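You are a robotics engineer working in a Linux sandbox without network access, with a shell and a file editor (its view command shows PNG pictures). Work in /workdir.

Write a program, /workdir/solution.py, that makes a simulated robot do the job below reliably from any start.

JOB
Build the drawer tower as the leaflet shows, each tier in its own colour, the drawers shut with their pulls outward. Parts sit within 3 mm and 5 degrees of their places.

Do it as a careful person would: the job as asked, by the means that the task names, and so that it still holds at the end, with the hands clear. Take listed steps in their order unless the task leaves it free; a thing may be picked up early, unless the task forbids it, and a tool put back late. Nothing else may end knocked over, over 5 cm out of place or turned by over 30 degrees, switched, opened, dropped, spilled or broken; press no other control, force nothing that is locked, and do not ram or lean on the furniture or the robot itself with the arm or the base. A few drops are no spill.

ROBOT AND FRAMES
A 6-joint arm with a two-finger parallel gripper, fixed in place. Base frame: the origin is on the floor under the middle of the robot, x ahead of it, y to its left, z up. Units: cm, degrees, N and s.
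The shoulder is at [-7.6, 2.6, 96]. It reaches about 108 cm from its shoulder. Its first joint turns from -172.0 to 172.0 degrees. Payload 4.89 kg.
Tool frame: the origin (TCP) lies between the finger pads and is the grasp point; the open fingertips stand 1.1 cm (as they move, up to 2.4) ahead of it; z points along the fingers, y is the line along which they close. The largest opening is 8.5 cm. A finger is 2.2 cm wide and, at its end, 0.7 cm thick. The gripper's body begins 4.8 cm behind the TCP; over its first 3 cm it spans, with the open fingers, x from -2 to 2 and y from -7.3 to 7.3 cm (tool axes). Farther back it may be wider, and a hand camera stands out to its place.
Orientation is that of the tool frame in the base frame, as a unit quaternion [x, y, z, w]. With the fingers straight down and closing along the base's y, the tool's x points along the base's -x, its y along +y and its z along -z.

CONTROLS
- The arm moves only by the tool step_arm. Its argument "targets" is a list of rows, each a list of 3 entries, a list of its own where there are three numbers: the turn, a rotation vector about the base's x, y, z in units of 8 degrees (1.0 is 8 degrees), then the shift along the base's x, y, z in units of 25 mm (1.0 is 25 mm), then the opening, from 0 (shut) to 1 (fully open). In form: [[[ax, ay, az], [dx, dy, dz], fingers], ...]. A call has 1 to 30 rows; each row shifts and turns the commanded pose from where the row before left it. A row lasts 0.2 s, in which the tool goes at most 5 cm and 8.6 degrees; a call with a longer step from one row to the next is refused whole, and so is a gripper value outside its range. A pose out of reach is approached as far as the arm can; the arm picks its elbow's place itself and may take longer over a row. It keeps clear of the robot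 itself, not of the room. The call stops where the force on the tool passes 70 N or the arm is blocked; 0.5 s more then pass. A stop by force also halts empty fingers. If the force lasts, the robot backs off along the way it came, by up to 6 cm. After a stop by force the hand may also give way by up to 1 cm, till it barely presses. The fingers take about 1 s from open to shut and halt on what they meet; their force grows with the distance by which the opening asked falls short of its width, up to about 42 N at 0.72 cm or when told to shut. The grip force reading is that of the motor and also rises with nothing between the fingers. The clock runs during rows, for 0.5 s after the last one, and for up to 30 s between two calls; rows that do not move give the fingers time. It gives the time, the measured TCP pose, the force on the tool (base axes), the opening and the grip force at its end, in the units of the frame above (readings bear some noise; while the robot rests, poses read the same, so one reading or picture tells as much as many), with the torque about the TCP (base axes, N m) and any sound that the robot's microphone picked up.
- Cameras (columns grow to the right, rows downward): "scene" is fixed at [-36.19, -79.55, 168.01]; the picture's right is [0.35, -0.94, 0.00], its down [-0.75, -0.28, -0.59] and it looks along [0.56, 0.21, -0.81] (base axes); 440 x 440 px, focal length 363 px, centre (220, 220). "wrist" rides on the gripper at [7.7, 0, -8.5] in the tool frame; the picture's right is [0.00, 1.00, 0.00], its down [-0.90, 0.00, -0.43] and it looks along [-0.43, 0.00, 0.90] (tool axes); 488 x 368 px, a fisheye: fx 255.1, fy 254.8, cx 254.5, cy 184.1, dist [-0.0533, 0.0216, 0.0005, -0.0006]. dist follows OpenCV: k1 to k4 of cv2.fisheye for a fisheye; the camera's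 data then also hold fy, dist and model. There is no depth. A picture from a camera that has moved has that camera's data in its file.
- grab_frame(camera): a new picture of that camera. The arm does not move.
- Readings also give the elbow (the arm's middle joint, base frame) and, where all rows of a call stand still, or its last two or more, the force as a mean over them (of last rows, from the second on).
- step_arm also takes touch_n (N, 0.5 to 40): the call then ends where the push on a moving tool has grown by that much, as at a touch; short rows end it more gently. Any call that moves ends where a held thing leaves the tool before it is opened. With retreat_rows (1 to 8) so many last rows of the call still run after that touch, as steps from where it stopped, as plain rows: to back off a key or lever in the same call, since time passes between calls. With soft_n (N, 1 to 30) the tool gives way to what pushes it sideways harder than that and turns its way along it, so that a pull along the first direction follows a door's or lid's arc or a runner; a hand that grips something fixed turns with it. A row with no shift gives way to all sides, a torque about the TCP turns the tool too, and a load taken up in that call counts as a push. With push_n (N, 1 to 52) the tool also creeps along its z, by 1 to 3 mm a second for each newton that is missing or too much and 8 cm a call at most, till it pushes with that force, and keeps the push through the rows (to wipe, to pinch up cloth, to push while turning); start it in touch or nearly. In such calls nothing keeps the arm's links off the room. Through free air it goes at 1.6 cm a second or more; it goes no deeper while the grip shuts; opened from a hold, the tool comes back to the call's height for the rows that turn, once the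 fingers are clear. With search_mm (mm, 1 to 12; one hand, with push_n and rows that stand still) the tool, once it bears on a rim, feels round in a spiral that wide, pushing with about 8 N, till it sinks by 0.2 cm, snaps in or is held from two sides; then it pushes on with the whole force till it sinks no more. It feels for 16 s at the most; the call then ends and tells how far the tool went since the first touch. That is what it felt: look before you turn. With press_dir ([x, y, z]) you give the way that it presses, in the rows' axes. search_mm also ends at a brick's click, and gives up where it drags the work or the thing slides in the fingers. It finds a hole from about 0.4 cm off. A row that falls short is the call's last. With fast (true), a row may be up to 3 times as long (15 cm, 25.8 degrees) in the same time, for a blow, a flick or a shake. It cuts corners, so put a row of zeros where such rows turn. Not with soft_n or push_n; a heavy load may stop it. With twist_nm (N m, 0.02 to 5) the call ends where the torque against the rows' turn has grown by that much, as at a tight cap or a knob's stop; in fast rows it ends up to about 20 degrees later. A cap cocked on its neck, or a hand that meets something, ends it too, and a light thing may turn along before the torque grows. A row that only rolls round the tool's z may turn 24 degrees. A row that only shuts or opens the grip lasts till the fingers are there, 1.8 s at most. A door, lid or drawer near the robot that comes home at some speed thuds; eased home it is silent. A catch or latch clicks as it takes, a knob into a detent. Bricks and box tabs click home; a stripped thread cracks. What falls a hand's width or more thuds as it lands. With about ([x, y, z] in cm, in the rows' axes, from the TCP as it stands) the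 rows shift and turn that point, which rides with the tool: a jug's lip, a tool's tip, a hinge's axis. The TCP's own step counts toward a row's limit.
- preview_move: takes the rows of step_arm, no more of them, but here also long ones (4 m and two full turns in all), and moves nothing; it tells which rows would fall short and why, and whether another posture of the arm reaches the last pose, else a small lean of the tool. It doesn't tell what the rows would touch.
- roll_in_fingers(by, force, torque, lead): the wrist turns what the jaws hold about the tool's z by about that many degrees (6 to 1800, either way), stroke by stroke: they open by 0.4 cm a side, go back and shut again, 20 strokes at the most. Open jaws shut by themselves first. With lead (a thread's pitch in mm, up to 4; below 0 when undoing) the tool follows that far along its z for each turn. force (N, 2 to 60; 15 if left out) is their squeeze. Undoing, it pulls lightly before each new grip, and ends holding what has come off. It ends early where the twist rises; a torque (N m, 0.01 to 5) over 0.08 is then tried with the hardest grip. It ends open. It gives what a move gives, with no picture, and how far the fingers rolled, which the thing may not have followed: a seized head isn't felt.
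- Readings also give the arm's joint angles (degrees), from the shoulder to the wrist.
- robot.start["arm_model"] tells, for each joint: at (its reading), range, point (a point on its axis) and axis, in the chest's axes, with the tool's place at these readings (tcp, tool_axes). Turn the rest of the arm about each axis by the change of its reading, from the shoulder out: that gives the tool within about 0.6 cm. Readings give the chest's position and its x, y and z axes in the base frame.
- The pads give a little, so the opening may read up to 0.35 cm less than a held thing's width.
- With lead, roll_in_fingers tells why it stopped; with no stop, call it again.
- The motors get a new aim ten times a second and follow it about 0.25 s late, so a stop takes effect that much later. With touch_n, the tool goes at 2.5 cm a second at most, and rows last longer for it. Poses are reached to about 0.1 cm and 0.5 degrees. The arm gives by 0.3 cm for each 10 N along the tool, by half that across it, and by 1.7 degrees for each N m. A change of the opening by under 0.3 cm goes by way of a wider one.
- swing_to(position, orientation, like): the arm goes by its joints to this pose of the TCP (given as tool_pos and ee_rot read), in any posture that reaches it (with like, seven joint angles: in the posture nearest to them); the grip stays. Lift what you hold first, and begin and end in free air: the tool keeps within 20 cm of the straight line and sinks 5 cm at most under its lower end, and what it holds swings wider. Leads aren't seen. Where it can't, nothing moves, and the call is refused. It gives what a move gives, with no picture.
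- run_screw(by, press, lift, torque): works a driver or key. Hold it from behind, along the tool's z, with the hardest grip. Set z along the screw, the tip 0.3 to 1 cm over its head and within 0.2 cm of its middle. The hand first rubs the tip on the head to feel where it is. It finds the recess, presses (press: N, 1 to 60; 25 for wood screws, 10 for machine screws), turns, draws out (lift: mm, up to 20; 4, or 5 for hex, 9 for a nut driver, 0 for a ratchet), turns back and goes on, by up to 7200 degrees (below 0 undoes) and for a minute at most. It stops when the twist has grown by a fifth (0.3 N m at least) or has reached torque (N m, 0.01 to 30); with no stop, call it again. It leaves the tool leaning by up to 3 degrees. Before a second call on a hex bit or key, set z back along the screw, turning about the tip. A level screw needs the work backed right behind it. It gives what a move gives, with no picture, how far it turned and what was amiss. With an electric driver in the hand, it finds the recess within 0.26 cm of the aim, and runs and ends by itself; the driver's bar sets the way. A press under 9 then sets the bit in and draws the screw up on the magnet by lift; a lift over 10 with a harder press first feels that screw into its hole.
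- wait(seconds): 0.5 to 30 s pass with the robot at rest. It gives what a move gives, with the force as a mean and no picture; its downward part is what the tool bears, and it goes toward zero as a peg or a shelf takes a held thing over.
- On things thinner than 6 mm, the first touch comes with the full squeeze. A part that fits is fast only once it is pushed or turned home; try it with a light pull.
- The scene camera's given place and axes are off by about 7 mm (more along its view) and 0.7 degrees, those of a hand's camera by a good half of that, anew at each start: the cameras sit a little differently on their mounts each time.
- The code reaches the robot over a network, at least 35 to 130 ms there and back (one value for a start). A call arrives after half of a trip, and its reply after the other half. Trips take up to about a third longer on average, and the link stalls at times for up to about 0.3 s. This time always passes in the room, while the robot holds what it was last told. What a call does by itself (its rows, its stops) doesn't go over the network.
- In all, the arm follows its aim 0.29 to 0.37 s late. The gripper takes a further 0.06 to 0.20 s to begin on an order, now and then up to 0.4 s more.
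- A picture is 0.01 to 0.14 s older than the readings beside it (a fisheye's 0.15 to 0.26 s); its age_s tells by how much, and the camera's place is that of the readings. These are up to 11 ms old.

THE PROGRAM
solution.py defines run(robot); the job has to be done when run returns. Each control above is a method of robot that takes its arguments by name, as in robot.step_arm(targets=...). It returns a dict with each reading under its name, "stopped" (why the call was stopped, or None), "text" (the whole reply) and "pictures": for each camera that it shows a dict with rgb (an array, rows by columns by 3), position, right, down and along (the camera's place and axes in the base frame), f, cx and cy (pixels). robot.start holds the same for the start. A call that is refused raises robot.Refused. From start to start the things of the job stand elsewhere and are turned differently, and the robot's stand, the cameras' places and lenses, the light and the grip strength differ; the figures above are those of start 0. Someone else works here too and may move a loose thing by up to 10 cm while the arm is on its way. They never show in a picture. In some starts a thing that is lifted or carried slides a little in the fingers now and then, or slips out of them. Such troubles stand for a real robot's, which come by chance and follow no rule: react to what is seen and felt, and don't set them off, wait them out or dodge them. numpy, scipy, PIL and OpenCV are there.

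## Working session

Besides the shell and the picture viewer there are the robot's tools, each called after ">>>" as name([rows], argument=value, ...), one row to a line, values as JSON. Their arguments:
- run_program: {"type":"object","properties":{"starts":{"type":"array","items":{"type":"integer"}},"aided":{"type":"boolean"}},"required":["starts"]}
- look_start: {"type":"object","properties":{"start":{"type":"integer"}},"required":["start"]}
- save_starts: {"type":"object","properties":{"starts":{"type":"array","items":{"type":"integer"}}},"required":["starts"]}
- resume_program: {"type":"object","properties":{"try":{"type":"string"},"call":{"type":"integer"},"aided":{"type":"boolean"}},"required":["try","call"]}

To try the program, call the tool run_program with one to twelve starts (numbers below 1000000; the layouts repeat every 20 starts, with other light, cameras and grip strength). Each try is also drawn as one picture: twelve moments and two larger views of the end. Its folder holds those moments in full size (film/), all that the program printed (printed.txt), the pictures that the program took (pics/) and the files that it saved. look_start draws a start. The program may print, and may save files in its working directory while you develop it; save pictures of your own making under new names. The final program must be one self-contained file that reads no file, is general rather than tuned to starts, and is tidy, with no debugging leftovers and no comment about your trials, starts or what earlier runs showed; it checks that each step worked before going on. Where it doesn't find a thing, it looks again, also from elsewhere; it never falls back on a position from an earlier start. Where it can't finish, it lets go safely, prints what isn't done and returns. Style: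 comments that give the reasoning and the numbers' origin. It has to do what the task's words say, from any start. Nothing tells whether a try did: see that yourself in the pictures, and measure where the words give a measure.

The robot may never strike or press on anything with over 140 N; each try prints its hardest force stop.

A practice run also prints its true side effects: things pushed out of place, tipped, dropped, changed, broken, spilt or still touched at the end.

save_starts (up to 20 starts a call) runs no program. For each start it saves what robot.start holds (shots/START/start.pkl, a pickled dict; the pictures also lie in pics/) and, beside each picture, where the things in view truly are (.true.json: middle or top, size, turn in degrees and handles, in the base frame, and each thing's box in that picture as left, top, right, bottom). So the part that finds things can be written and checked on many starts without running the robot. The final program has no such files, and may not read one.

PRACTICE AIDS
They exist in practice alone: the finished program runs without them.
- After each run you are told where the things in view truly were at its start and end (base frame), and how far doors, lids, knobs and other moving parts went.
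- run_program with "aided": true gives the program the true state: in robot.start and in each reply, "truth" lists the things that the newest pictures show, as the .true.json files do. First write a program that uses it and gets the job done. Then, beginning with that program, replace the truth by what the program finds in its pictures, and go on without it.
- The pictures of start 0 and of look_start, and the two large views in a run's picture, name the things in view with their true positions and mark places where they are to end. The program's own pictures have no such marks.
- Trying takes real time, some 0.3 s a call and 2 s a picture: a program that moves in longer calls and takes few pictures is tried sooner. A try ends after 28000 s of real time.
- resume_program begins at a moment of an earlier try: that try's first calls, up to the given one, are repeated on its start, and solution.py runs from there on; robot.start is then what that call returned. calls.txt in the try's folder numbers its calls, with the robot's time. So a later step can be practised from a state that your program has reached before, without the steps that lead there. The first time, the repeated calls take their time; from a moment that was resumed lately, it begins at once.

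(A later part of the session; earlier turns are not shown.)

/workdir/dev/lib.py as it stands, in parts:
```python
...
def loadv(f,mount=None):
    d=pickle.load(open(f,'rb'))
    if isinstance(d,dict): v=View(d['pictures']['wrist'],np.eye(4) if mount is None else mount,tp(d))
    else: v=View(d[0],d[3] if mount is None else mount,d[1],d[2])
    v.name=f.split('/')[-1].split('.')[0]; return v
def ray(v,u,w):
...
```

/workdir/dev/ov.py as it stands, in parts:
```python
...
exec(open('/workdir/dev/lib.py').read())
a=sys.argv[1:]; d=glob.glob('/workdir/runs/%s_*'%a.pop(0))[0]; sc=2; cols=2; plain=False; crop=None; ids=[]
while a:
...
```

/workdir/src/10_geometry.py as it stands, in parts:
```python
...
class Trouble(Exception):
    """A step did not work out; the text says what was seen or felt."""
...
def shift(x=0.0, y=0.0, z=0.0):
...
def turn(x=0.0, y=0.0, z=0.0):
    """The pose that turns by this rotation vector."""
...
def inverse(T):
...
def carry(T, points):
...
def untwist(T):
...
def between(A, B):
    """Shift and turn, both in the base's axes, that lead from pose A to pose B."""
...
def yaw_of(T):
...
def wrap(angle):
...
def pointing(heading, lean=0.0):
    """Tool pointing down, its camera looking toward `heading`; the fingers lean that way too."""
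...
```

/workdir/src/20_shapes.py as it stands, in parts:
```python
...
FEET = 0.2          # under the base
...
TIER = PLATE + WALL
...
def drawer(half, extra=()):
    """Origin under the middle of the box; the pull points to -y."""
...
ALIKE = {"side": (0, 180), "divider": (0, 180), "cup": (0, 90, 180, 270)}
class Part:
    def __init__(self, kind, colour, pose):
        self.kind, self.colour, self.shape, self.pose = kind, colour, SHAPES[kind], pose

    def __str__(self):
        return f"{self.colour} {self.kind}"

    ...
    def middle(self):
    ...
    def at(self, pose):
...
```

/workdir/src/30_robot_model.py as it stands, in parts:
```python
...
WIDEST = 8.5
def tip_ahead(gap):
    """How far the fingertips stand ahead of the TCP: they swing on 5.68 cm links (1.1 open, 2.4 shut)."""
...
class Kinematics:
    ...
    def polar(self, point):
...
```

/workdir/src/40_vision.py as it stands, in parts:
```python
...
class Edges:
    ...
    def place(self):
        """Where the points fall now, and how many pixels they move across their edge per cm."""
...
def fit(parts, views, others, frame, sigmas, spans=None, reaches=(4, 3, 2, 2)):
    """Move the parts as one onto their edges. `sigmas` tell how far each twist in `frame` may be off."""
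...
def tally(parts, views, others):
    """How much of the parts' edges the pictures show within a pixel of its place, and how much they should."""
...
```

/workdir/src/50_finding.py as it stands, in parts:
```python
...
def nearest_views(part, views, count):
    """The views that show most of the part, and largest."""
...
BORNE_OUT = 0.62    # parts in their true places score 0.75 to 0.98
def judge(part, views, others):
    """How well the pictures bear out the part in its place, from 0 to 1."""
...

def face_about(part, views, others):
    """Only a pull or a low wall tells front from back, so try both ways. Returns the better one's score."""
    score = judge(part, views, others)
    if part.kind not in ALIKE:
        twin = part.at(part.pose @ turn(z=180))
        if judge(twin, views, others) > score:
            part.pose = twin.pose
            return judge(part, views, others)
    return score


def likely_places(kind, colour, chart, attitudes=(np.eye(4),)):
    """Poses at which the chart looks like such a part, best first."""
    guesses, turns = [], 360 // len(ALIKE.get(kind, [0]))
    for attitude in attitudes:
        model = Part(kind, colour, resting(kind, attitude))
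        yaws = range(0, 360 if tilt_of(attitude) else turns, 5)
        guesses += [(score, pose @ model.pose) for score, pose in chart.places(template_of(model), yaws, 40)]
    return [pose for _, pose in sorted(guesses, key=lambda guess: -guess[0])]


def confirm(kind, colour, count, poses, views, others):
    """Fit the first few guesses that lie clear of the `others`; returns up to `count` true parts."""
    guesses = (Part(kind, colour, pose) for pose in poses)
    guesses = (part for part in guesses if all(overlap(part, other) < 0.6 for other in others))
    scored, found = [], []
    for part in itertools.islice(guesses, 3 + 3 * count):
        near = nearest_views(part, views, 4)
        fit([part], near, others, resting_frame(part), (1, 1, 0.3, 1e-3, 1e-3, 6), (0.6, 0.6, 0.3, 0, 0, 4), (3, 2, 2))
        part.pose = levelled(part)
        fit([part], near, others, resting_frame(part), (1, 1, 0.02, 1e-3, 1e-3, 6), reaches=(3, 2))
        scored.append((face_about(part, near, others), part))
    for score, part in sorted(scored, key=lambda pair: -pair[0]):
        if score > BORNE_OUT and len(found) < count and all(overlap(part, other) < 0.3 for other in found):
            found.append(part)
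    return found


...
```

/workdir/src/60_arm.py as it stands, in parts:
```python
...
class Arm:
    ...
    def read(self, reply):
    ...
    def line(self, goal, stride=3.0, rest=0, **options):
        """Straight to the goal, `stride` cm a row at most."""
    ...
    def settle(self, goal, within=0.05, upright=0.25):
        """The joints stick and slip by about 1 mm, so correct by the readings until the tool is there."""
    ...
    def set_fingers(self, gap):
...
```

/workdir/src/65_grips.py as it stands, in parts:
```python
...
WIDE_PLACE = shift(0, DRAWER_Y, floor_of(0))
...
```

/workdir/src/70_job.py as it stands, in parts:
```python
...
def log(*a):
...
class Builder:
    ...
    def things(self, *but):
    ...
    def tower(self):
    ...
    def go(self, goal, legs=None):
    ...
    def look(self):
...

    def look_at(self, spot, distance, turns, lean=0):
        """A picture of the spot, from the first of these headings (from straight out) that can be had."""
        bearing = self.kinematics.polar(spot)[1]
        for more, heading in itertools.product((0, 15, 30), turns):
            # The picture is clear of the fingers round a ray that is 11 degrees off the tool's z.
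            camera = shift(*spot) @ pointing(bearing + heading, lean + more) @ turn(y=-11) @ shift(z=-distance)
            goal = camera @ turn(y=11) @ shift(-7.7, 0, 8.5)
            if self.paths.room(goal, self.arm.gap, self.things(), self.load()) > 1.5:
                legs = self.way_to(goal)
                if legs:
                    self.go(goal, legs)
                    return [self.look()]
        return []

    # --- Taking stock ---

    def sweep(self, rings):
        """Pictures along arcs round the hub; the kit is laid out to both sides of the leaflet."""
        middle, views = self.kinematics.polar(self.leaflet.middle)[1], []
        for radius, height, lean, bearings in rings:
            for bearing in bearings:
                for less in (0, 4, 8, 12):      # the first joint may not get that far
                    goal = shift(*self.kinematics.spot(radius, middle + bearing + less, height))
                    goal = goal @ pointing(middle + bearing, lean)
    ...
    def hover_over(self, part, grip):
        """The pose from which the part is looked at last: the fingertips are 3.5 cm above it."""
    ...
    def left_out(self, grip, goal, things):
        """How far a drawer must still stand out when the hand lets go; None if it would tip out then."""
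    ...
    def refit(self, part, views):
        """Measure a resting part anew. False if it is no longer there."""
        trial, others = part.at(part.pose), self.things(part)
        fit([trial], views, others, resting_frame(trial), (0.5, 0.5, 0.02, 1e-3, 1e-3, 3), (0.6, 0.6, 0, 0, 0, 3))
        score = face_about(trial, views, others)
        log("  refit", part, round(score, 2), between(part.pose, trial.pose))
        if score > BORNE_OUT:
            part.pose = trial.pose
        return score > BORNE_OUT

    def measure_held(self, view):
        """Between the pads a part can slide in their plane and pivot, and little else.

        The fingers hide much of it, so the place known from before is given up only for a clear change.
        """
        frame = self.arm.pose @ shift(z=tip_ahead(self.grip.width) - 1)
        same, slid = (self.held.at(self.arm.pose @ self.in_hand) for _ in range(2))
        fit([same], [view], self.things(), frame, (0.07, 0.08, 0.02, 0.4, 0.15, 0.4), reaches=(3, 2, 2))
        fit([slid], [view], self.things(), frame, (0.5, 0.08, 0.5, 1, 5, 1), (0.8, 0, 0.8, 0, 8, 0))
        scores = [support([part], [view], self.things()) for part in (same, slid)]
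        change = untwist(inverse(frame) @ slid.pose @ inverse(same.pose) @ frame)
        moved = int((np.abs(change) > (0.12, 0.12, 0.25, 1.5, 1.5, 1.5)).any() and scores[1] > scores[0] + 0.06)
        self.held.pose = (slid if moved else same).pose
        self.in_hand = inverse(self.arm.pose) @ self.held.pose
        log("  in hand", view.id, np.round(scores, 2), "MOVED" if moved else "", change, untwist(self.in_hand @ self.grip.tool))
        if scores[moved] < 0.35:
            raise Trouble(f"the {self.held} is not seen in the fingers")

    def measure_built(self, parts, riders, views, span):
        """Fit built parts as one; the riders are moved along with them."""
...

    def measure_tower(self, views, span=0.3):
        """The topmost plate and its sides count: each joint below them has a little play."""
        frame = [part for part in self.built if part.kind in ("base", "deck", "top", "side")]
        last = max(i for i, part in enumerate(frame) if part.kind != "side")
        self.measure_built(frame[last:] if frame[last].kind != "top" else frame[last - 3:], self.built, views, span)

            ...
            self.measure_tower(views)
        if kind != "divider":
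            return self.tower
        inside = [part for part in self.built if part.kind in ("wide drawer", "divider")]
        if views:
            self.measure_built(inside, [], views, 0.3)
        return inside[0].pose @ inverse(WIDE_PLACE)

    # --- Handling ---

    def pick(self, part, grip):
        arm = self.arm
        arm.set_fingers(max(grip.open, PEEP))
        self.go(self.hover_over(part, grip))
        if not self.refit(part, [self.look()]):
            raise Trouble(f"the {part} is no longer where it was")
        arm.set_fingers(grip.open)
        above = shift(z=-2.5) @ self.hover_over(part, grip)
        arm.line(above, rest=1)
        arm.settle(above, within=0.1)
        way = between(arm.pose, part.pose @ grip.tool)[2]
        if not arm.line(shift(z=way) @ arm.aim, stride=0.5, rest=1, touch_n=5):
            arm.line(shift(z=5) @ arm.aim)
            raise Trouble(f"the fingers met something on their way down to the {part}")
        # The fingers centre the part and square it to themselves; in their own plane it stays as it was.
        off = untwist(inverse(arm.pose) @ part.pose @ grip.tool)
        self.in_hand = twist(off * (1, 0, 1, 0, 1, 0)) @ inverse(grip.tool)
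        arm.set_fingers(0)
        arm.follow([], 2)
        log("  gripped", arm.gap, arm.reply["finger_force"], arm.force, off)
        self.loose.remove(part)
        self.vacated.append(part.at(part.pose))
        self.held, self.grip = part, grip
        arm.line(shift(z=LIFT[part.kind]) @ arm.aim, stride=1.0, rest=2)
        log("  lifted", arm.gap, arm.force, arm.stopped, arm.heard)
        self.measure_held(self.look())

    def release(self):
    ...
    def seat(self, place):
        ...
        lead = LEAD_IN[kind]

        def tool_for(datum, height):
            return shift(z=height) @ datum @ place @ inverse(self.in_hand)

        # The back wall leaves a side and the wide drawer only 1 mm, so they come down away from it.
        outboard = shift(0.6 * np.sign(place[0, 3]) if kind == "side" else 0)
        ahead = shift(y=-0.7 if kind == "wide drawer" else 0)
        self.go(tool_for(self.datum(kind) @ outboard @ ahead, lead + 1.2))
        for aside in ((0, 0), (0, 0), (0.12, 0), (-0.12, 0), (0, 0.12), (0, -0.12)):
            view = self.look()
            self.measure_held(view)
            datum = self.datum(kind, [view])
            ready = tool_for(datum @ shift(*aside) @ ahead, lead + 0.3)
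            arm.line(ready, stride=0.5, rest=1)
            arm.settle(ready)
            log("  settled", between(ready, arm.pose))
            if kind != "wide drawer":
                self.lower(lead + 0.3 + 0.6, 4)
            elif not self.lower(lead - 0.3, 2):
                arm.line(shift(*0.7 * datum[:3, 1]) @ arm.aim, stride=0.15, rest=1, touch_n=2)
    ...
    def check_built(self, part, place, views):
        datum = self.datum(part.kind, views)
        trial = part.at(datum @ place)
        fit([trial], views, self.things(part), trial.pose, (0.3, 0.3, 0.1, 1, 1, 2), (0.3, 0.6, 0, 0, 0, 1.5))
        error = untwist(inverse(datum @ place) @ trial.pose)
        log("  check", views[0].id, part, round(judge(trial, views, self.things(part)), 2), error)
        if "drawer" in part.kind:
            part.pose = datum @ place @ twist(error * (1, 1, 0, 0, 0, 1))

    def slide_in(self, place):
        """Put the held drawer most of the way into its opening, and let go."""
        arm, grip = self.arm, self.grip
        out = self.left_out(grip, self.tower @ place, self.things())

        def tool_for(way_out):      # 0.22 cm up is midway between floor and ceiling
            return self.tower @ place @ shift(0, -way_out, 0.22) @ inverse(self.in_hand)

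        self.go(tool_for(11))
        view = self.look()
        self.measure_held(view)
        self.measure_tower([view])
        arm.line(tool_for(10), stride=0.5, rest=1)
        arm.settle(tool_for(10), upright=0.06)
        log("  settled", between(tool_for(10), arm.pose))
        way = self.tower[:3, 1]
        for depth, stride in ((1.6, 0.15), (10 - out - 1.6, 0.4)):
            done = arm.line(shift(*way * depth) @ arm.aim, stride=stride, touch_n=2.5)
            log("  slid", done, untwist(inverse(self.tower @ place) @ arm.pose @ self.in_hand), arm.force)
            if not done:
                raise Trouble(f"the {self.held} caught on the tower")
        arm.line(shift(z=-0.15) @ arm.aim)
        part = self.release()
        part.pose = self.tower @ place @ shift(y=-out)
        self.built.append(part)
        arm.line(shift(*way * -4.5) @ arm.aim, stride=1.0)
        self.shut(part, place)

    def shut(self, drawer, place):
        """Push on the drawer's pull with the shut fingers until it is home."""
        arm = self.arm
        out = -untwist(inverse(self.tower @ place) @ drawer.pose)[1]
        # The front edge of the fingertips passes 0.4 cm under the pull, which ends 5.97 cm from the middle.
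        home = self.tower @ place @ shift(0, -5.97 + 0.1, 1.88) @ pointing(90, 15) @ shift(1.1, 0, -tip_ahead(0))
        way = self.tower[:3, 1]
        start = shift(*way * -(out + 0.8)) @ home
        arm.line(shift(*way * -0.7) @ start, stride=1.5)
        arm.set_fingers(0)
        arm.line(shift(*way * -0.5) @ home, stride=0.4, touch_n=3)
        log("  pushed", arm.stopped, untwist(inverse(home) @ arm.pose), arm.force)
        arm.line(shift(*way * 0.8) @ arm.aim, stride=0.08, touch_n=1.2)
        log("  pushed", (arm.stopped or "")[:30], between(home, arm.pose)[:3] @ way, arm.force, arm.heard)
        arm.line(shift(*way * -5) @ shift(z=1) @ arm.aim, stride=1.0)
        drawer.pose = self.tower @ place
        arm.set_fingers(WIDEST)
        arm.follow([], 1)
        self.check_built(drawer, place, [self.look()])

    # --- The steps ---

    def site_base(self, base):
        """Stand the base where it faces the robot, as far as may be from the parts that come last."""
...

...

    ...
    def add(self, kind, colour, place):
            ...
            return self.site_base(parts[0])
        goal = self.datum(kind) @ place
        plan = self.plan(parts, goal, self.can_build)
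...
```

```bash
cd /workdir && python - <<'E'
p='src/50_finding.py'; s=open(p).read()
old=s[s.index('def face_about'):s.index('def likely_places')]
new='''def face_about(part, views, others):
    """Only a pull or a low wall tells front from back, so weigh both ways, over all views so far."""
    if part.kind not in ALIKE:
        twin = part.at(part.pose @ turn(z=180))
        # An edge that is seen speaks for a pose about as much as a missing one against it.
        part.facing += np.subtract(tally([part], views, others), tally([twin], views, others)) @ [1, -0.45]
        if part.facing < 0:
            part.pose, part.facing = twin.pose, -part.facing


'''
s=s.replace(old,new)
s=s.replace('''        near = nearest_views(part, views, 4)
        fit([part], near, others''','''        near = nearest_views(part, views, 4)
        fit([part], near, others''')
s=s.replace('''        scored.append((face_about(part, near, others), part))
''','''        face_about(part, nearest_views(part, views, 6), others)
        scored.append((judge(part, near, others), part))
''')
open(p,'w').write(s)

p='src/20_shapes.py'; s=open(p).read()
s=s.replace('''SHAPES[kind], pose

''','''SHAPES[kind], pose
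        self.facing = 0.0       # how much speaks for this end being the front

''')
open(p,'w').write(s)

p='src/70_job.py'; s=open(p).read()
s=s.replace('''    def look_at(self, spot, distance, turns, lean=0):
        """A picture of the spot, from the first of these headings (from straight out) that can be had."""
        bearing = self.kinematics.polar(spot)[1]
        for more, heading in itertools.product((0, 15, 30), turns):''','''    def look_at(self, spot, distance, turns, lean=0):
        """A picture of the spot, from the first of these headings (from straight out) that can be had."""
        bearing = self.kinematics.polar(spot)[1]
        for more, heading in itertools.product((0, 15, -15, 30, -30), turns):''')
s=s.replace('''    # --- Taking stock ---
''','''    def face_tower(self, height, aside=0):
        """A picture of the tower's front at this height."""
        spot = carry(self.tower, [0, -3, height])
        heading = wrap(yaw_of(self.tower) + 90 - self.kinematics.polar(spot)[1]) + aside
        views = self.look_at(spot, 31 if self.held else 26, [heading, 0.5 * heading, 0], 30)
        if not views:
            raise Trouble("the tower's front cannot be looked at")
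        return views

    # --- Taking stock ---
''')
old=s[s.index('        score = face_about(trial, views, others)'):s.index('    def measure_held')]
new='''        trial.facing = part.facing
        face_about(trial, views, others)
        score = judge(trial, views, others)
        log("  refit", views[-1].id, part, round(score, 2), round(trial.facing, 1), between(part.pose, trial.pose))
        if score > BORNE_OUT:
            part.pose, part.facing = trial.pose, trial.facing
        return score > BORNE_OUT

'''
s=s.replace(old,new)
old=s[s.index('    def measure_tower'):s.index('    # --- Handling ---')]
new='''    def measure_tower(self, place, views, span=0.3):
        """Only the plates and sides of the place's own tier count: each joint has a little play."""
        floor = self.tower[2, 3] + FEET + (place[2, 3] - 0.5) // TIER * TIER
        self.measure_built([part for part in self.built if part.kind in ("base", "deck", "top", "side")
                            and -0.3 < part.pose[2, 3] - floor < TIER + 0.3], self.built, views, span)

    def datum(self, kind, place, views=None):
        """The tower's frame as the parts show it on which this one is seated."""
        if views:
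            self.measure_tower(place, views)
        if kind != "divider":
            return self.tower
        inside = [part for part in self.built if part.kind in ("wide drawer", "divider")]
        if views:
            self.measure_built(inside, [], views, 0.3)
        return inside[0].pose @ inverse(WIDE_PLACE)

'''
s=s.replace(old,new)
s=s.replace("self.datum(kind) @ outboard","self.datum(kind, place) @ outboard").replace("datum = self.datum(kind, [view])","datum = self.datum(kind, place, [view])")
s=s.replace("datum = self.datum(part.kind, views)","datum = self.datum(part.kind, place, views)").replace("goal = self.datum(kind) @ place","goal = self.datum(kind, place) @ place")
s=s.replace('''        self.go(self.hover_over(part, grip))
        if not self.refit(part, [self.look()]):
            raise Trouble(f"the {part} is no longer where it was")
''','''        self.go(self.hover_over(part, grip))
        expected = part.pose
        if not self.refit(part, [self.look()]) or abs(between(expected, part.pose)[5]) > 10:
            raise Trouble(f"the {part} does not stand as it was last seen")
''')
old=s[s.index('    def slide_in'):s.index('    # --- The steps ---')]
new='''    def slide_in(self, place):
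        """Put the held drawer most of the way into its opening, and let go."""
        arm, grip = self.arm, self.grip
        out = self.left_out(grip, self.tower @ place, self.things())

        def tool_for(way_out):      # 0.22 cm up is midway between floor and ceiling
            return self.tower @ place @ shift(0, -way_out, 0.22) @ inverse(self.in_hand)

        # Right before the tower the hand hides it, so it is measured from farther off.
        self.measure_tower(place, self.face_tower(place[2, 3] + 2))
        self.go(tool_for(11))
        self.measure_held(self.look())
        arm.line(tool_for(10), stride=0.5, rest=1)
        arm.settle(tool_for(10), upright=0.06)
        log("  settled", between(tool_for(10), arm.pose))
        way = self.tower[:3, 1]
        for depth, stride in ((1.6, 0.15), (10 - out - 1.6, 0.4)):
            done = arm.line(shift(*way * depth) @ arm.aim, stride=stride, touch_n=2.5)
            log("  slid", done, untwist(inverse(self.tower @ place) @ arm.pose @ self.in_hand), arm.force)
            if not done:
                raise Trouble(f"the {self.held} caught on the tower")
        arm.line(shift(z=-0.15) @ arm.aim)
        part = self.release()
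        part.pose = self.tower @ place @ shift(y=-out)
        self.built.append(part)
        arm.line(shift(*way * -4.5) @ arm.aim, stride=1.0)
        self.shut(part, place)

    def shut(self, drawer, place):
        """Push on the drawer's pull with the shut fingers until it is home."""
        arm = self.arm
        out = -untwist(inverse(self.tower @ place) @ drawer.pose)[1]
        # The front edge of the fingertips passes 0.4 cm under the pull, which ends 5.97 cm from the middle.
        home = self.tower @ place @ shift(0, -5.97 + 0.1, 1.88) @ pointing(90, 15) @ shift(1.1, 0, -tip_ahead(0))
        way = self.tower[:3, 1]
        arm.set_fingers(0)
        arm.line(shift(*way * -(out + 1.2)) @ home, stride=1.5, rest=1)
        near = shift(*way * -0.6) @ home
        arm.line(near, stride=0.4, rest=1, touch_n=3)
        log("  pushed", arm.stopped, untwist(inverse(home) @ arm.pose), arm.force)
        arm.line(shift(*way * (between(arm.pose, home)[:3] @ way)) @ arm.aim, stride=0.1, rest=1, touch_n=2)
        log("  pushed", (arm.stopped or "")[:30], between(home, arm.pose)[:3] @ way, arm.force, arm.heard)
        arm.line(shift(*way * -3) @ arm.aim, stride=1.0)
        drawer.pose = self.tower @ place
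        arm.set_fingers(WIDEST)
        self.check_built(drawer, place, self.face_tower(place[2, 3] + 2))

'''
s=s.replace(old,new)
open(p,'w').write(s)
E
sed -i 's/^    v.name=f.split/    v.id=f[-6:-3]; v.name=f.split/' dev/lib.py
./build.sh dev/hook.py dev/e10.py
```

```text
(no output)
```

>>> run_program(starts=[12,14,15])

```text
start 12: the program ran to its end; ended at 513 s after 315 calls; force stops 0; side effects: blue deck is still touched; picture: runs/023_start12/film.png
truly, at the start (base frame, cm): tower base middle [46.6, -62.6, 77.8], turned -132.0 degrees; side panel middle [29.5, -87.5, 78.6], turned 135.0 degrees; side panel middle [26.9, -84.9, 78.6], turned 135.0 degrees; wide drawer middle [63.2, -43.6, 77.6], turned -50.0 degrees; divider middle [14.4, -72.3, 77.3], turned 135.0 degrees; divider middle [12.2, -70.2, 77.3], turned 135.0 degrees; deck middle [62.1, -22.0, 78.2], turned -50.0 degrees; side panel middle [24.4, -82.4, 78.6], turned 135.0 degrees; side panel middle [21.8, -79.8, 78.6], turned 135.0 degrees; small drawer middle [37.1, -77.2, 77.6], turned 135.0 degrees; small drawer middle [29.2, -70.1, 77.6], turned -125.0 degrees; deck middle [73.3, -35.1, 78.2], turned -50.0 degrees; side panel middle [19.3, -77.3, 78.6], turned 135.0 degrees; side panel middle [16.8, -74.7, 78.6], turned 135.0 degrees; small drawer middle [18.7, -62.4, 77.6], turned -126.0 degrees; small drawer middle [29.8, -46.3, 77.1], turned 178.0 degrees
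truly, at the end (base frame, cm): tower base middle [49.7, -57.3, 77.8], turned -143.0 degrees; side panel middle [44.5, -61.3, 78.3], turned -143.0 degrees; side panel middle [54.9, -53.3, 78.3], turned -143.0 degrees; wide drawer middle [49.2, -56.7, 78.1], turned -142.0 degrees; deck middle [49.7, -57.3, 83.3], turned -143.0 degrees; side panel middle [44.5, -61.2, 83.7], turned -143.0 degrees; side panel middle [54.9, -53.3, 83.7], turned -143.0 degrees; small drawer middle [37.1, -77.2, 77.6], turned 135.0 degrees; small drawer middle [29.2, -70.1, 77.6], turned -125.0 degrees; deck middle [49.6, -57.3, 90.1], turned -142.0 degrees; side panel middle [19.3, -77.3, 78.6], turned 135.0 degrees; side panel middle [16.8, -74.7, 78.6], turned 135.0 degrees; small drawer middle [18.7, -62.4, 77.6], turned -126.0 degrees; small drawer middle [29.8, -46.3, 77.1], turned 178.0 degrees; tower lid middle [52.2, -30.4, 76.7], turned -50.0 degrees; pen cup middle [3.9, -75.8, 78.1], turned 151.0 degrees
TROUBLE the white deck is not seen where it was built
cpu 53.618094656

start 14: the program ran to its end; ended at 365 s after 213 calls; force stops 0; side effects: white deck is still touched; picture: runs/023_start14/film.png
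truly, at the start (base frame, cm): tower base middle [40.4, -53.1, 77.8], turned 108.0 degrees; side panel middle [24.8, -83.4, 78.6], turned 136.0 degrees; side panel middle [22.3, -80.9, 78.6], turned 136.0 degrees; wide drawer middle [59.9, -42.4, 77.6], turned -49.0 degrees; divider middle [9.5, -68.6, 77.3], turned 136.0 degrees; divider middle [7.3, -66.5, 77.3], turned 136.0 degrees; deck middle [58.6, -20.8, 78.2], turned -49.0 degrees; side panel middle [19.7, -78.4, 78.6], turned 136.0 degrees; side panel middle [17.1, -75.9, 78.6], turned 136.0 degrees; small drawer middle [32.3, -73.0, 77.6], turned 136.0 degrees; small drawer middle [29.0, -41.1, 77.1], turned -112.0 degrees; deck middle [69.9, -33.8, 78.2], turned -49.0 degrees; side panel middle [14.5, -73.4, 78.6], turned 136.0 degrees; side panel middle [11.9, -70.9, 78.6], turned 136.0 degrees; small drawer middle [19.9, -61.1, 77.6], turned 136.0 degrees; small drawer middle [13.7, -55.1, 77.6], turned 136.0 degrees
truly, at the end (base frame, cm): tower base middle [45.3, -55.6, 77.8], turned -144.0 degrees; side panel middle [40.0, -59.4, 78.3], turned -145.0 degrees; side panel middle [50.6, -51.7, 78.3], turned -144.0 degrees; wide drawer middle [44.9, -55.0, 78.1], turned -144.0 degrees; divider middle [43.6, -56.6, 78.2], turned -144.0 degrees; divider middle [46.9, -54.3, 78.2], turned -144.0 degrees; deck middle [45.4, -55.3, 84.7], turned -144.0 degrees; side panel middle [19.7, -78.4, 78.6], turned 136.0 degrees; side panel middle [17.1, -75.9, 78.6], turned 136.0 degrees; small drawer middle [32.3, -73.0, 77.6], turned 136.0 degrees; small drawer middle [29.0, -41.1, 77.1], turned -112.0 degrees; deck middle [69.9, -33.8, 78.2], turned -49.0 degrees; side panel middle [14.5, -73.4, 78.6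], turned 136.0 degrees; side panel middle [11.9, -70.9, 78.6], turned 136.0 degrees; small drawer middle [19.9, -61.1, 77.6], turned 136.0 degrees; small drawer middle [13.7, -55.1, 77.6], turned 136.0 degrees
TROUBLE the pink base is not seen where it was built
cpu 48.755132556

start 15: the program crashed; ended at 58 s after 26 calls; force stops 0; side effects: none; picture: runs/023_start15/film.png
truly, at the start (base frame, cm): tower base middle [45.1, -67.2, 77.8], turned 58.0 degrees; side panel middle [26.5, -96.1, 78.6], turned 131.0 degrees; side panel middle [24.1, -93.4, 78.6], turned 131.0 degrees; wide drawer middle [59.7, -52.4, 77.6], turned -45.0 degrees; divider middle [12.5, -79.9, 77.3], turned 131.0 degrees; divider middle [10.5, -77.7, 77.3], turned 131.0 degrees; deck middle [56.9, -31.0, 78.2], turned -45.0 degrees; side panel middle [21.8, -90.7, 78.6], turned 131.0 degrees; side panel middle [19.4, -88.0, 78.6], turned 131.0 degrees; small drawer middle [34.0, -84.0, 77.6], turned 67.0 degrees; small drawer middle [26.7, -61.5, 77.1], turned -143.0 degrees; deck middle [69.0, -43.2, 78.2], turned -45.0 degrees; side panel middle [17.1, -85.2, 78.6], turned 131.0 degrees; side panel middle [14.7, -82.5, 78.6], turned 131.0 degrees; small drawer middle [23.6, -73.4, 77.6], turned 131.0 degrees; small drawer middle [33.5, -49.1, 77.1], turned 166.0 degrees
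truly, at the end (base frame, cm): tower base middle [45.1, -67.2, 77.8], turned 58.0 degrees; side panel middle [26.5, -96.1, 78.6], turned 131.0 degrees; side panel middle [24.1, -93.4, 78.6], turned 131.0 degrees; wide drawer middle [59.7, -52.4, 77.6], turned -45.0 degrees; divider middle [12.5, -79.9, 77.3], turned 131.0 degrees; divider middle [10.5, -77.7, 77.3], turned 131.0 degrees; deck middle [56.9, -31.0, 78.2], turned -45.0 degrees; side panel middle [21.8, -90.7, 78.6], turned 131.0 degrees; side panel middle [19.4, -88.0, 78.6], turned 131.0 degrees; small drawer middle [34.0, -84.0, 77.6], turned 67.0 degrees; small drawer middle [26.7, -61.5, 77.1], turned -143.0 degrees; deck middle [69.0, -43.2, 78.2], turned -45.0 degrees; side panel middle [17.1, -85.2, 78.6], turned 131.0 degrees; side panel middle [14.7, -82.5, 78.6], turned 131.0 degrees; small drawer middle [23.6, -73.4, 77.6], turned 131.0 degrees; small drawer middle [33.5, -49.1, 77.1], turned 166.0 degrees
Traceback (most recent call last):
  File "solution.py", line 1671, in run
    b.add(*step); break
    ~~~~~^^^^^^^
  File "solution.py", line 1615, in add
    return self.site_base(parts[0])
                          ~~~~~^^^
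IndexError: list index out of range
```

```bash
cd /workdir; for s in 12 14 15; do echo == $s; (head -22 runs/023_start$s/log.txt; echo ...; tail -8 runs/023_start$s/log.txt) | cut -c1-170; done
```

```text
== 12
mount [ 0.1  -0.13 -0.52 -0.44  0.18 -0.12] 74.95209778934243 [ 0.03 -0.04  0.  ]
  refit 12 blue deck 0.95 35.8 [ 0.01 -0.   -0.   -0.   -0.   -0.01]
  refit 13 white deck 0.89 32.3 [-0.   -0.01  0.01  0.   -0.    0.03]
  refit 13 blue top 0.93 23.7 [-0.   -0.   -0.    0.    0.   -0.03]
  refit 11 pink wide drawer 0.66 6.7 [ 0.01 -0.01 -0.   -0.   -0.   -0.  ]
missing []
STEP 0 ('base', 'pink') 60.0 call 26
place 150 -1.6 [ 72. -53.] -143
  refit 14 pink base 0.96 16.2 [ 0.02 -0.   -0.02 -0.   -0.    0.09]
  gripped 0.41 25.1 [-1.05  0.98  0.21] [ 0.03 -0.06  0.07 -0.1  -0.05 -0.02]
  lifted 0.41 [-0.17  0.24 -3.56] None 
  in hand 15 [0.98 0.95]  [ 0.03  0.01 -0.04 -0.13 -0.33 -0.08] [ 0.02 -0.01  0.07 -0.63 -0.15  0.04]
  lowered stopped in row 9: the force on the tool  [ 0.  -1.  -2.7] 
  refit 16 pink base 0.92 21.1 [ 0.04  0.02 -0.01 -0.   -0.   -0.09]
STEP 1 ('side', 'pink') 111.7 call 46
plan pink side 0.0 [-84.96  64.45  38.96 103.41  90.    50.06] [-58.16  42.81  81.8  124.6   90.    -5.47]
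  refit 17 pink side 0.8 0.0 [ 0.04  0.02  0.   -0.    0.    0.  ]
  gripped 0.86 27.8 [ 0.37 -0.44  0.56] [-0.06  0.05 -0.03 -0.18  0.42  0.19]
  lifted 0.86 [ 0.32  0.07 -0.2 ] None 
  in hand 18 [0.55 0.67]  [-0.01  0.   -0.05 -0.13  0.47 -0.01] [-0.12  0.   -0.03 -0.18  0.43  0.07]
  in hand 19 [0.76 0.76]  [ 0.05 -0.   -0.06  0.2   0.47  0.01] [-0.13  0.02 -0.03  0.12  0.46  0.06]
  built pink base 0.9 [-0.    0.    0.03  0.   -0.    0.05] +- [0.02 0.01 0.11]
...
  in hand 52 [0.93 0.91]  [ 0.01  0.   -0.03 -0.11 -0.09 -0.02] [-0.02  0.02  0.09 -0.23 -0.16  0.  ]
  built white deck 0.73 [ 0.03 -0.06  0.   -0.    0.    0.86] +- [0.02 0.06 0.43]
  settled [-0.02  0.04  0.04 -0.06  0.06  0.01]
  lowered stopped in row 4: the force on the tool  [ 0.1 -0.2  0.4] 
  seat [0.   0.   0.78 0.05 0.02 0.16] 0.39
  in hand 53 [0.95 0.93]  [ 0.01  0.   -0.05 -0.19  0.08 -0.  ] [ 0.01  0.    0.08 -0.17 -0.11  0.07]
  built white deck 0.44 [ 0.32 -0.05 -0.    0.   -0.   -0.62] +- [0.02 0.1  0.37]
TROUBLE the white deck is not seen where it was built
== 14
mount [ 0.22  0.44  0.22  0.53 -0.13 -0.25] 74.94614897670637 [-0.06  0.01  0.  ]
  refit 13 pink base 0.91 35.1 [-0.   -0.   -0.01 -0.    0.    0.01]
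  refit 12 blue top 0.89 18.0 [ 0.    0.02 -0.   -0.   -0.   -0.07]
  refit 13 pink wide drawer 0.79 15.0 [ 0.02  0.02  0.    0.   -0.    0.24]
missing []
STEP 0 ('base', 'pink') 61.1 call 26
place 147 -1.4 [ 68. -55.] -145
  refit 14 pink base 0.9 41.6 [ 0.06 -0.   -0.01  0.    0.   -0.03]
  gripped 0.39 23.4 [-1.05  0.95  0.68] [-0.    0.07 -0.02  0.16  0.03 -0.24]
  lifted 0.39 [-0.08  0.2  -3.95] None 
  in hand 15 [0.94 0.98]  [-0.   -0.   -0.07  0.26  0.05  0.01] [-0.01  0.07 -0.02  0.49  0.07  0.09]
  lowered stopped in row 9: the force on the tool  [ 0.2  0.1 -2.9] 
  refit 16 pink base 0.96 48.2 [ 0.07  0.02 -0.   -0.   -0.    0.14]
STEP 1 ('side', 'pink') 111.5 call 46
plan pink side 0.0 [-88.03  55.7   56.39 112.09  90.    46.1 ] [-60.49  38.29  90.32 128.6   90.    -5.93]
  refit 17 pink side 0.76 0.0 [ 0.   -0.02  0.01 -0.    0.   -0.11]
  gripped 0.87 25.7 [ 0.04 -0.12  0.17] [ 0.05  0.05 -0.08 -0.09  0.21 -0.11]
  lifted 0.87 [ 0.14 -0.12 -0.21] None 
  in hand 18 [0.47 0.55]  [ 0.01  0.   -0.07  0.02  0.11  0.  ] [ 0.05  0.05 -0.08  0.01  0.23  0.08]
  in hand 19 [0.49 0.56]  [ 0.02 -0.   -0.1   0.12  0.26  0.01] [ 0.07  0.08 -0.08  0.17  0.25  0.09]
  built pink base 0.85 [ 0.07  0.08  0.04  0.   -0.    0.  ] +- [0.03 0.02 0.15]
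  settled [ 0.01 -0.02  0.04 -0.05  0.24 -0.05]
...
  in hand 43 [0.79 0.81]  [ 0.01  0.01 -0.07 -0.23  0.02  0.  ] [ 0.06  0.04 -0.04 -0.13  0.05  0.01]
  built pink base 0.63 [ 0.01  0.05 -0.   -0.   -0.   -0.15] +- [0.06 0.02 0.3 ]
  settled [ 0.04  0.04 -0.05 -0.26  0.07  0.16]
  lowered stopped in row 4: the force on the tool  [-0.1  0.7  0.3] 
  seat [-0.11  0.04  0.77  0.13  0.05  0.16] 0.4
  in hand 44 [0.83 0.83]  [ 0.01  0.01 -0.07 -0.22  0.02 -0.  ] [ 0.05  0.06 -0.05  0.    0.05  0.01]
  built pink base 0.46 [-0.02 -0.14  0.    0.    0.    0.08] +- [0.04 0.11 0.71]
TROUBLE the pink base is not seen where it was built
== 15
mount [ 0.22 -0.2  -0.11  0.27  0.3  -0.11] 75.48284753523234 [0.05 0.01 0.  ]
  refit 13 blue deck 0.92 40.7 [ 0.01 -0.   -0.01  0.   -0.   -0.02]
  refit 13 white deck 0.89 31.7 [-0.01 -0.01  0.01  0.   -0.    0.02]
  refit 13 blue top 0.92 23.8 [-0.    0.    0.   -0.    0.   -0.03]
  refit 11 pink wide drawer 0.79 15.0 [ 0.01 -0.01  0.   -0.   -0.    0.12]
missing [('base', 'pink', 1)]
STEP 0 ('base', 'pink') 58.0 call 26
...
mount [ 0.22 -0.2  -0.11  0.27  0.3  -0.11] 75.48284753523234 [0.05 0.01 0.  ]
  refit 13 blue deck 0.92 40.7 [ 0.01 -0.   -0.01  0.   -0.   -0.02]
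  refit 13 white deck 0.89 31.7 [-0.01 -0.01  0.01  0.   -0.    0.02]
  refit 13 blue top 0.92 23.8 [-0.    0.    0.   -0.    0.   -0.03]
  refit 11 pink wide drawer 0.79 15.0 [ 0.01 -0.01  0.   -0.   -0.    0.12]
missing [('base', 'pink', 1)]
STEP 0 ('base', 'pink') 58.0 call 26
```

```bash
cd /workdir && grep -A60 'STEP 7' runs/023_start12/log.txt | cut -c1-150 | grep -v 'in hand\|gripped\|lifted\|refit\|plan'; echo; grep -A70 'STEP 1 ' runs/023_start14/log.txt | cut -c1-150 | grep -v 'gripped\|lifted\|refit\|plan'; sed -i "s#d=glob.glob('/workdir/runs/%s_\*'%a.pop(0))\[0\]#r=a.pop(0).split(':'); d=glob.glob('/workdir/runs/%s_start%s'%(r[0],r[1] if r[1:] else '*'))[0]#" dev/ov.py; python dev/ov.py 023:12 52 53 -s 2.2 -k 60,20,440,300; cp v/a.png v/b.png;  python dev/ov.py 023:14 43 44 -s 2.2 -k 60,20,440,300; python -c "
import cv2,numpy as np
cv2.imwrite('v/a.png',np.vstack([cv2.imread('v/b.png'),cv2.imread('v/a.png')]))"
```

```text
STEP 7 ('side', 'white') 380.6 call 225
  built white deck 0.84 [ 0.05  0.05  0.06  0.   -0.    0.13] +- [0.02 0.02 0.13]
  settled [ 0.04 -0.04  0.02  0.37  0.09 -0.15]
  lowered stopped in row 7: the force on the tool  [0.8 0.5 0.6] 
  seat [-0.01  0.    0.05 -0.35  0.15 -0.15] 0.89
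  built white deck 0.78 [-0.03 -0.   -0.01 -0.    0.   -0.16] +- [0.01 0.02 0.16]
  check 44 white side 0.79 [ 0.01  0.05 -0.   -0.03 -0.06 -0.19]
STEP 8 ('side', 'white') 429.5 call 258
  built white deck 0.74 [-0.05 -0.02  0.03 -0.    0.   -0.13] +- [0.02 0.02 0.15]
  settled [ 0.03 -0.01  0.06  0.08 -0.3  -0.  ]
  lowered stopped in row 8: the force on the tool  [ 0.5 -0.8  0.8] 
  seat [-0.04 -0.01  0.03 -0.04  0.34 -0.  ] 0.88
  built white deck 0.83 [-0.02  0.02 -0.02  0.   -0.    0.12] +- [0.01 0.02 0.17]
  check 48 white side 0.85 [-0.03 -0.02 -0.    0.11  0.06  0.26]
STEP 9 ('deck', 'blue') 471.0 call 285
  built white deck 0.82 [ 0.17 -0.01 -0.    0.   -0.    0.52] +- [0.04 0.03 0.4 ]
  settled [0.01 0.02 0.04 0.13 0.03 0.31]
  lowered stopped in row 5: the force on the tool  [ 0.2 -0.7 -1.1] 
  seat [ 0.04 -0.03  0.71 -0.16 -0.05  0.31] 0.39
  built white deck 0.73 [ 0.03 -0.06  0.   -0.    0.    0.86] +- [0.02 0.06 0.43]
  settled [-0.02  0.04  0.04 -0.06  0.06  0.01]
  lowered stopped in row 4: the force on the tool  [ 0.1 -0.2  0.4] 
  seat [0.   0.   0.78 0.05 0.02 0.16] 0.39
  built white deck 0.44 [ 0.32 -0.05 -0.    0.   -0.   -0.62] +- [0.02 0.1  0.37]
TROUBLE the white deck is not seen where it was built

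STEP 1 ('side', 'pink') 111.5 call 46
  in hand 18 [0.47 0.55]  [ 0.01  0.   -0.07  0.02  0.11  0.  ] [ 0.05  0.05 -0.08  0.01  0.23  0.08]
  in hand 19 [0.49 0.56]  [ 0.02 -0.   -0.1   0.12  0.26  0.01] [ 0.07  0.08 -0.08  0.17  0.25  0.09]
  built pink base 0.85 [ 0.07  0.08  0.04  0.   -0.    0.  ] +- [0.03 0.02 0.15]
  settled [ 0.01 -0.02  0.04 -0.05  0.24 -0.05]
  lowered stopped in row 7: the force on the tool  [-0.2  1.2  0.7] 
  seat [ 0.02 -0.01 -0.   -0.09 -0.22 -0.05] 0.87
  built pink base 0.76 [-0.   -0.04 -0.02 -0.    0.   -0.02] +- [0.01 0.02 0.13]
  check 20 pink side 0.72 [ 0.04  0.03  0.08  0.16 -0.72 -0.39]
STEP 2 ('side', 'pink') 153.6 call 71
  in hand 22 [0.5  0.69]  [ 0.01 -0.   -0.1   0.15  0.62  0.01] [ 0.01  0.04  0.01  0.17 -0.    0.  ]
  in hand 23 [0.39 0.61] MOVED [-0.08  0.    0.47 -0.2   0.93 -0.08] [-0.04  0.06  0.48 -0.2   0.91  0.12]
  built pink base 0.76 [-0.07  0.09  0.01 -0.    0.   -0.25] +- [0.03 0.02 0.21]
  settled [-0.01 -0.04  0.16  0.04 -0.24  0.09]
  lowered stopped in row 8: the force on the tool  [-0.7 -0.7  1.3] 
  seat [-0.02 -0.03  0.15  0.01  0.16  0.09] 0.89
  built pink base 0.7 [ 0.04 -0.04 -0.04  0.   -0.    0.28] +- [0.01 0.02 0.14]
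  check 24 pink side 0.72 [-0.06 -0.06  0.07  0.56  0.67  0.15]
STEP 3 ('wide drawer', 'pink') 188.9 call 92
  in hand 26 [0.68 0.71]  [ 0.01  0.   -0.16  1.02  0.11  0.03] [ 0.02  0.01  0.05 -0.29  0.11  0.11]
  in hand 27 [0.71 0.73]  [ 0.01 -0.   -0.03  0.27  0.1   0.07] [-0.    0.06  0.05  0.58  0.15  0.16]
  built pink base 0.81 [ 0.09  0.08  0.01 -0.    0.    0.26] +- [0.01 0.04 0.19]
  settled [-0.04  0.02 -0.06  0.01  0.04 -0.24]
  lowered stopped in row 3: the force on the tool  [-0.8  1.  -1.6] 
  seat [ 0.06 -0.75  4.67 -0.03 -0.02 -0.24] 0.29
  in hand 28 [0.7  0.73]  [ 0.01 -0.   -0.05  0.31 -0.16  0.03] [-0.    0.05  0.05  0.58  0.05  0.19]
  built pink base 0.73 [-0.02  0.04  0.   -0.    0.    0.04] +- [0.01 0.05 0.21]
  settled [ 0.01  0.03  0.04 -0.05  0.12  0.16]
  lowered  [-0.2 -1.3 -1.1] 
  slid stopped in row 6: the force on the tool changed by as much as was asked; the commanded pose now lies on the row's line, as far along as the too
  lowered stopped in row 5: the force on the tool  [-0.1 -0.2  0.3] 
  seat [-0.07 -0.08  0.14 -0.07  0.13 -0.06] 0.29
  built pink base 0.77 [-0.   -0.03 -0.04  0.   -0.    0.19] +- [0.01 0.01 0.11]
  check 29 pink wide drawer 0.91 [-0.02 -0.06  0.18  0.3   0.15 -0.15]
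STEP 4 ('divider', 'yellow') 231.6 call 120
  in hand 31 [0.94 0.93]  [-0.01 -0.    0.06  0.2  -0.45  0.06] [-0.05  0.04 -0.07  0.17  0.19  0.16]
  in hand 32 [0.79 0.91]  [-0.07 -0.01  0.11  0.05 -0.89  0.07] [-0.07  0.06 -0.07  0.25  0.19  0.2 ]
  built pink base 0.8 [-0.04 -0.11  0.07 -0.   -0.   -0.25] +- [0.01 0.01 0.1 ]
  built pink wide drawer 0.82 [-0.02  0.08  0.1   0.   -0.    0.34] +- [0.01 0.01 0.09]
  settled [ 0.02  0.03  0.12 -0.15  0.01 -0.18]
  lowered stopped in row 14: the force on the tool [ 0.2 -0.6  1.2] 
  seat [ 0.07 -0.04  0.05  0.12 -0.1  -0.18] 0.27
  built pink base 0.81 [ 0.01  0.02  0.01  0.    0.   -0.12] +- [0.01 0.01 0.11]
  built pink wide drawer 0.84 [ 0.04 -0.05  0.02 -0.    0.    0.28] +- [0.01 0.01 0.08]
  check 33 yellow divider 0.56 [ 0.01 -0.02  0.01  0.42 -0.03  0.07]
STEP 5 ('divider', 'yellow') 267.3 call 142
  in hand 35 [0.92 0.9 ]  [-0.05 -0.01  0.09  0.22 -0.2   0.21] [-0.03  0.06  0.12  0.17  0.06  0.18]
  in hand 36 [0.93 0.93]  [-0.05  0.    0.14 -0.17 -1.26 -0.09] [-0.02  0.02  0.13  0.06  0.05  0.18]
  built pink base 0.82 [-0.03 -0.   -0.   -0.    0.    0.04] +- [0.01 0.01 0.1 ]
  built pink wide drawer 0.86 [-0.01  0.02  0.01 -0.    0.   -0.43] +- [0.01 0.01 0.08]
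  settled [ 0.    0.03 -0.04 -0.   -0.18 -0.1 ]
```

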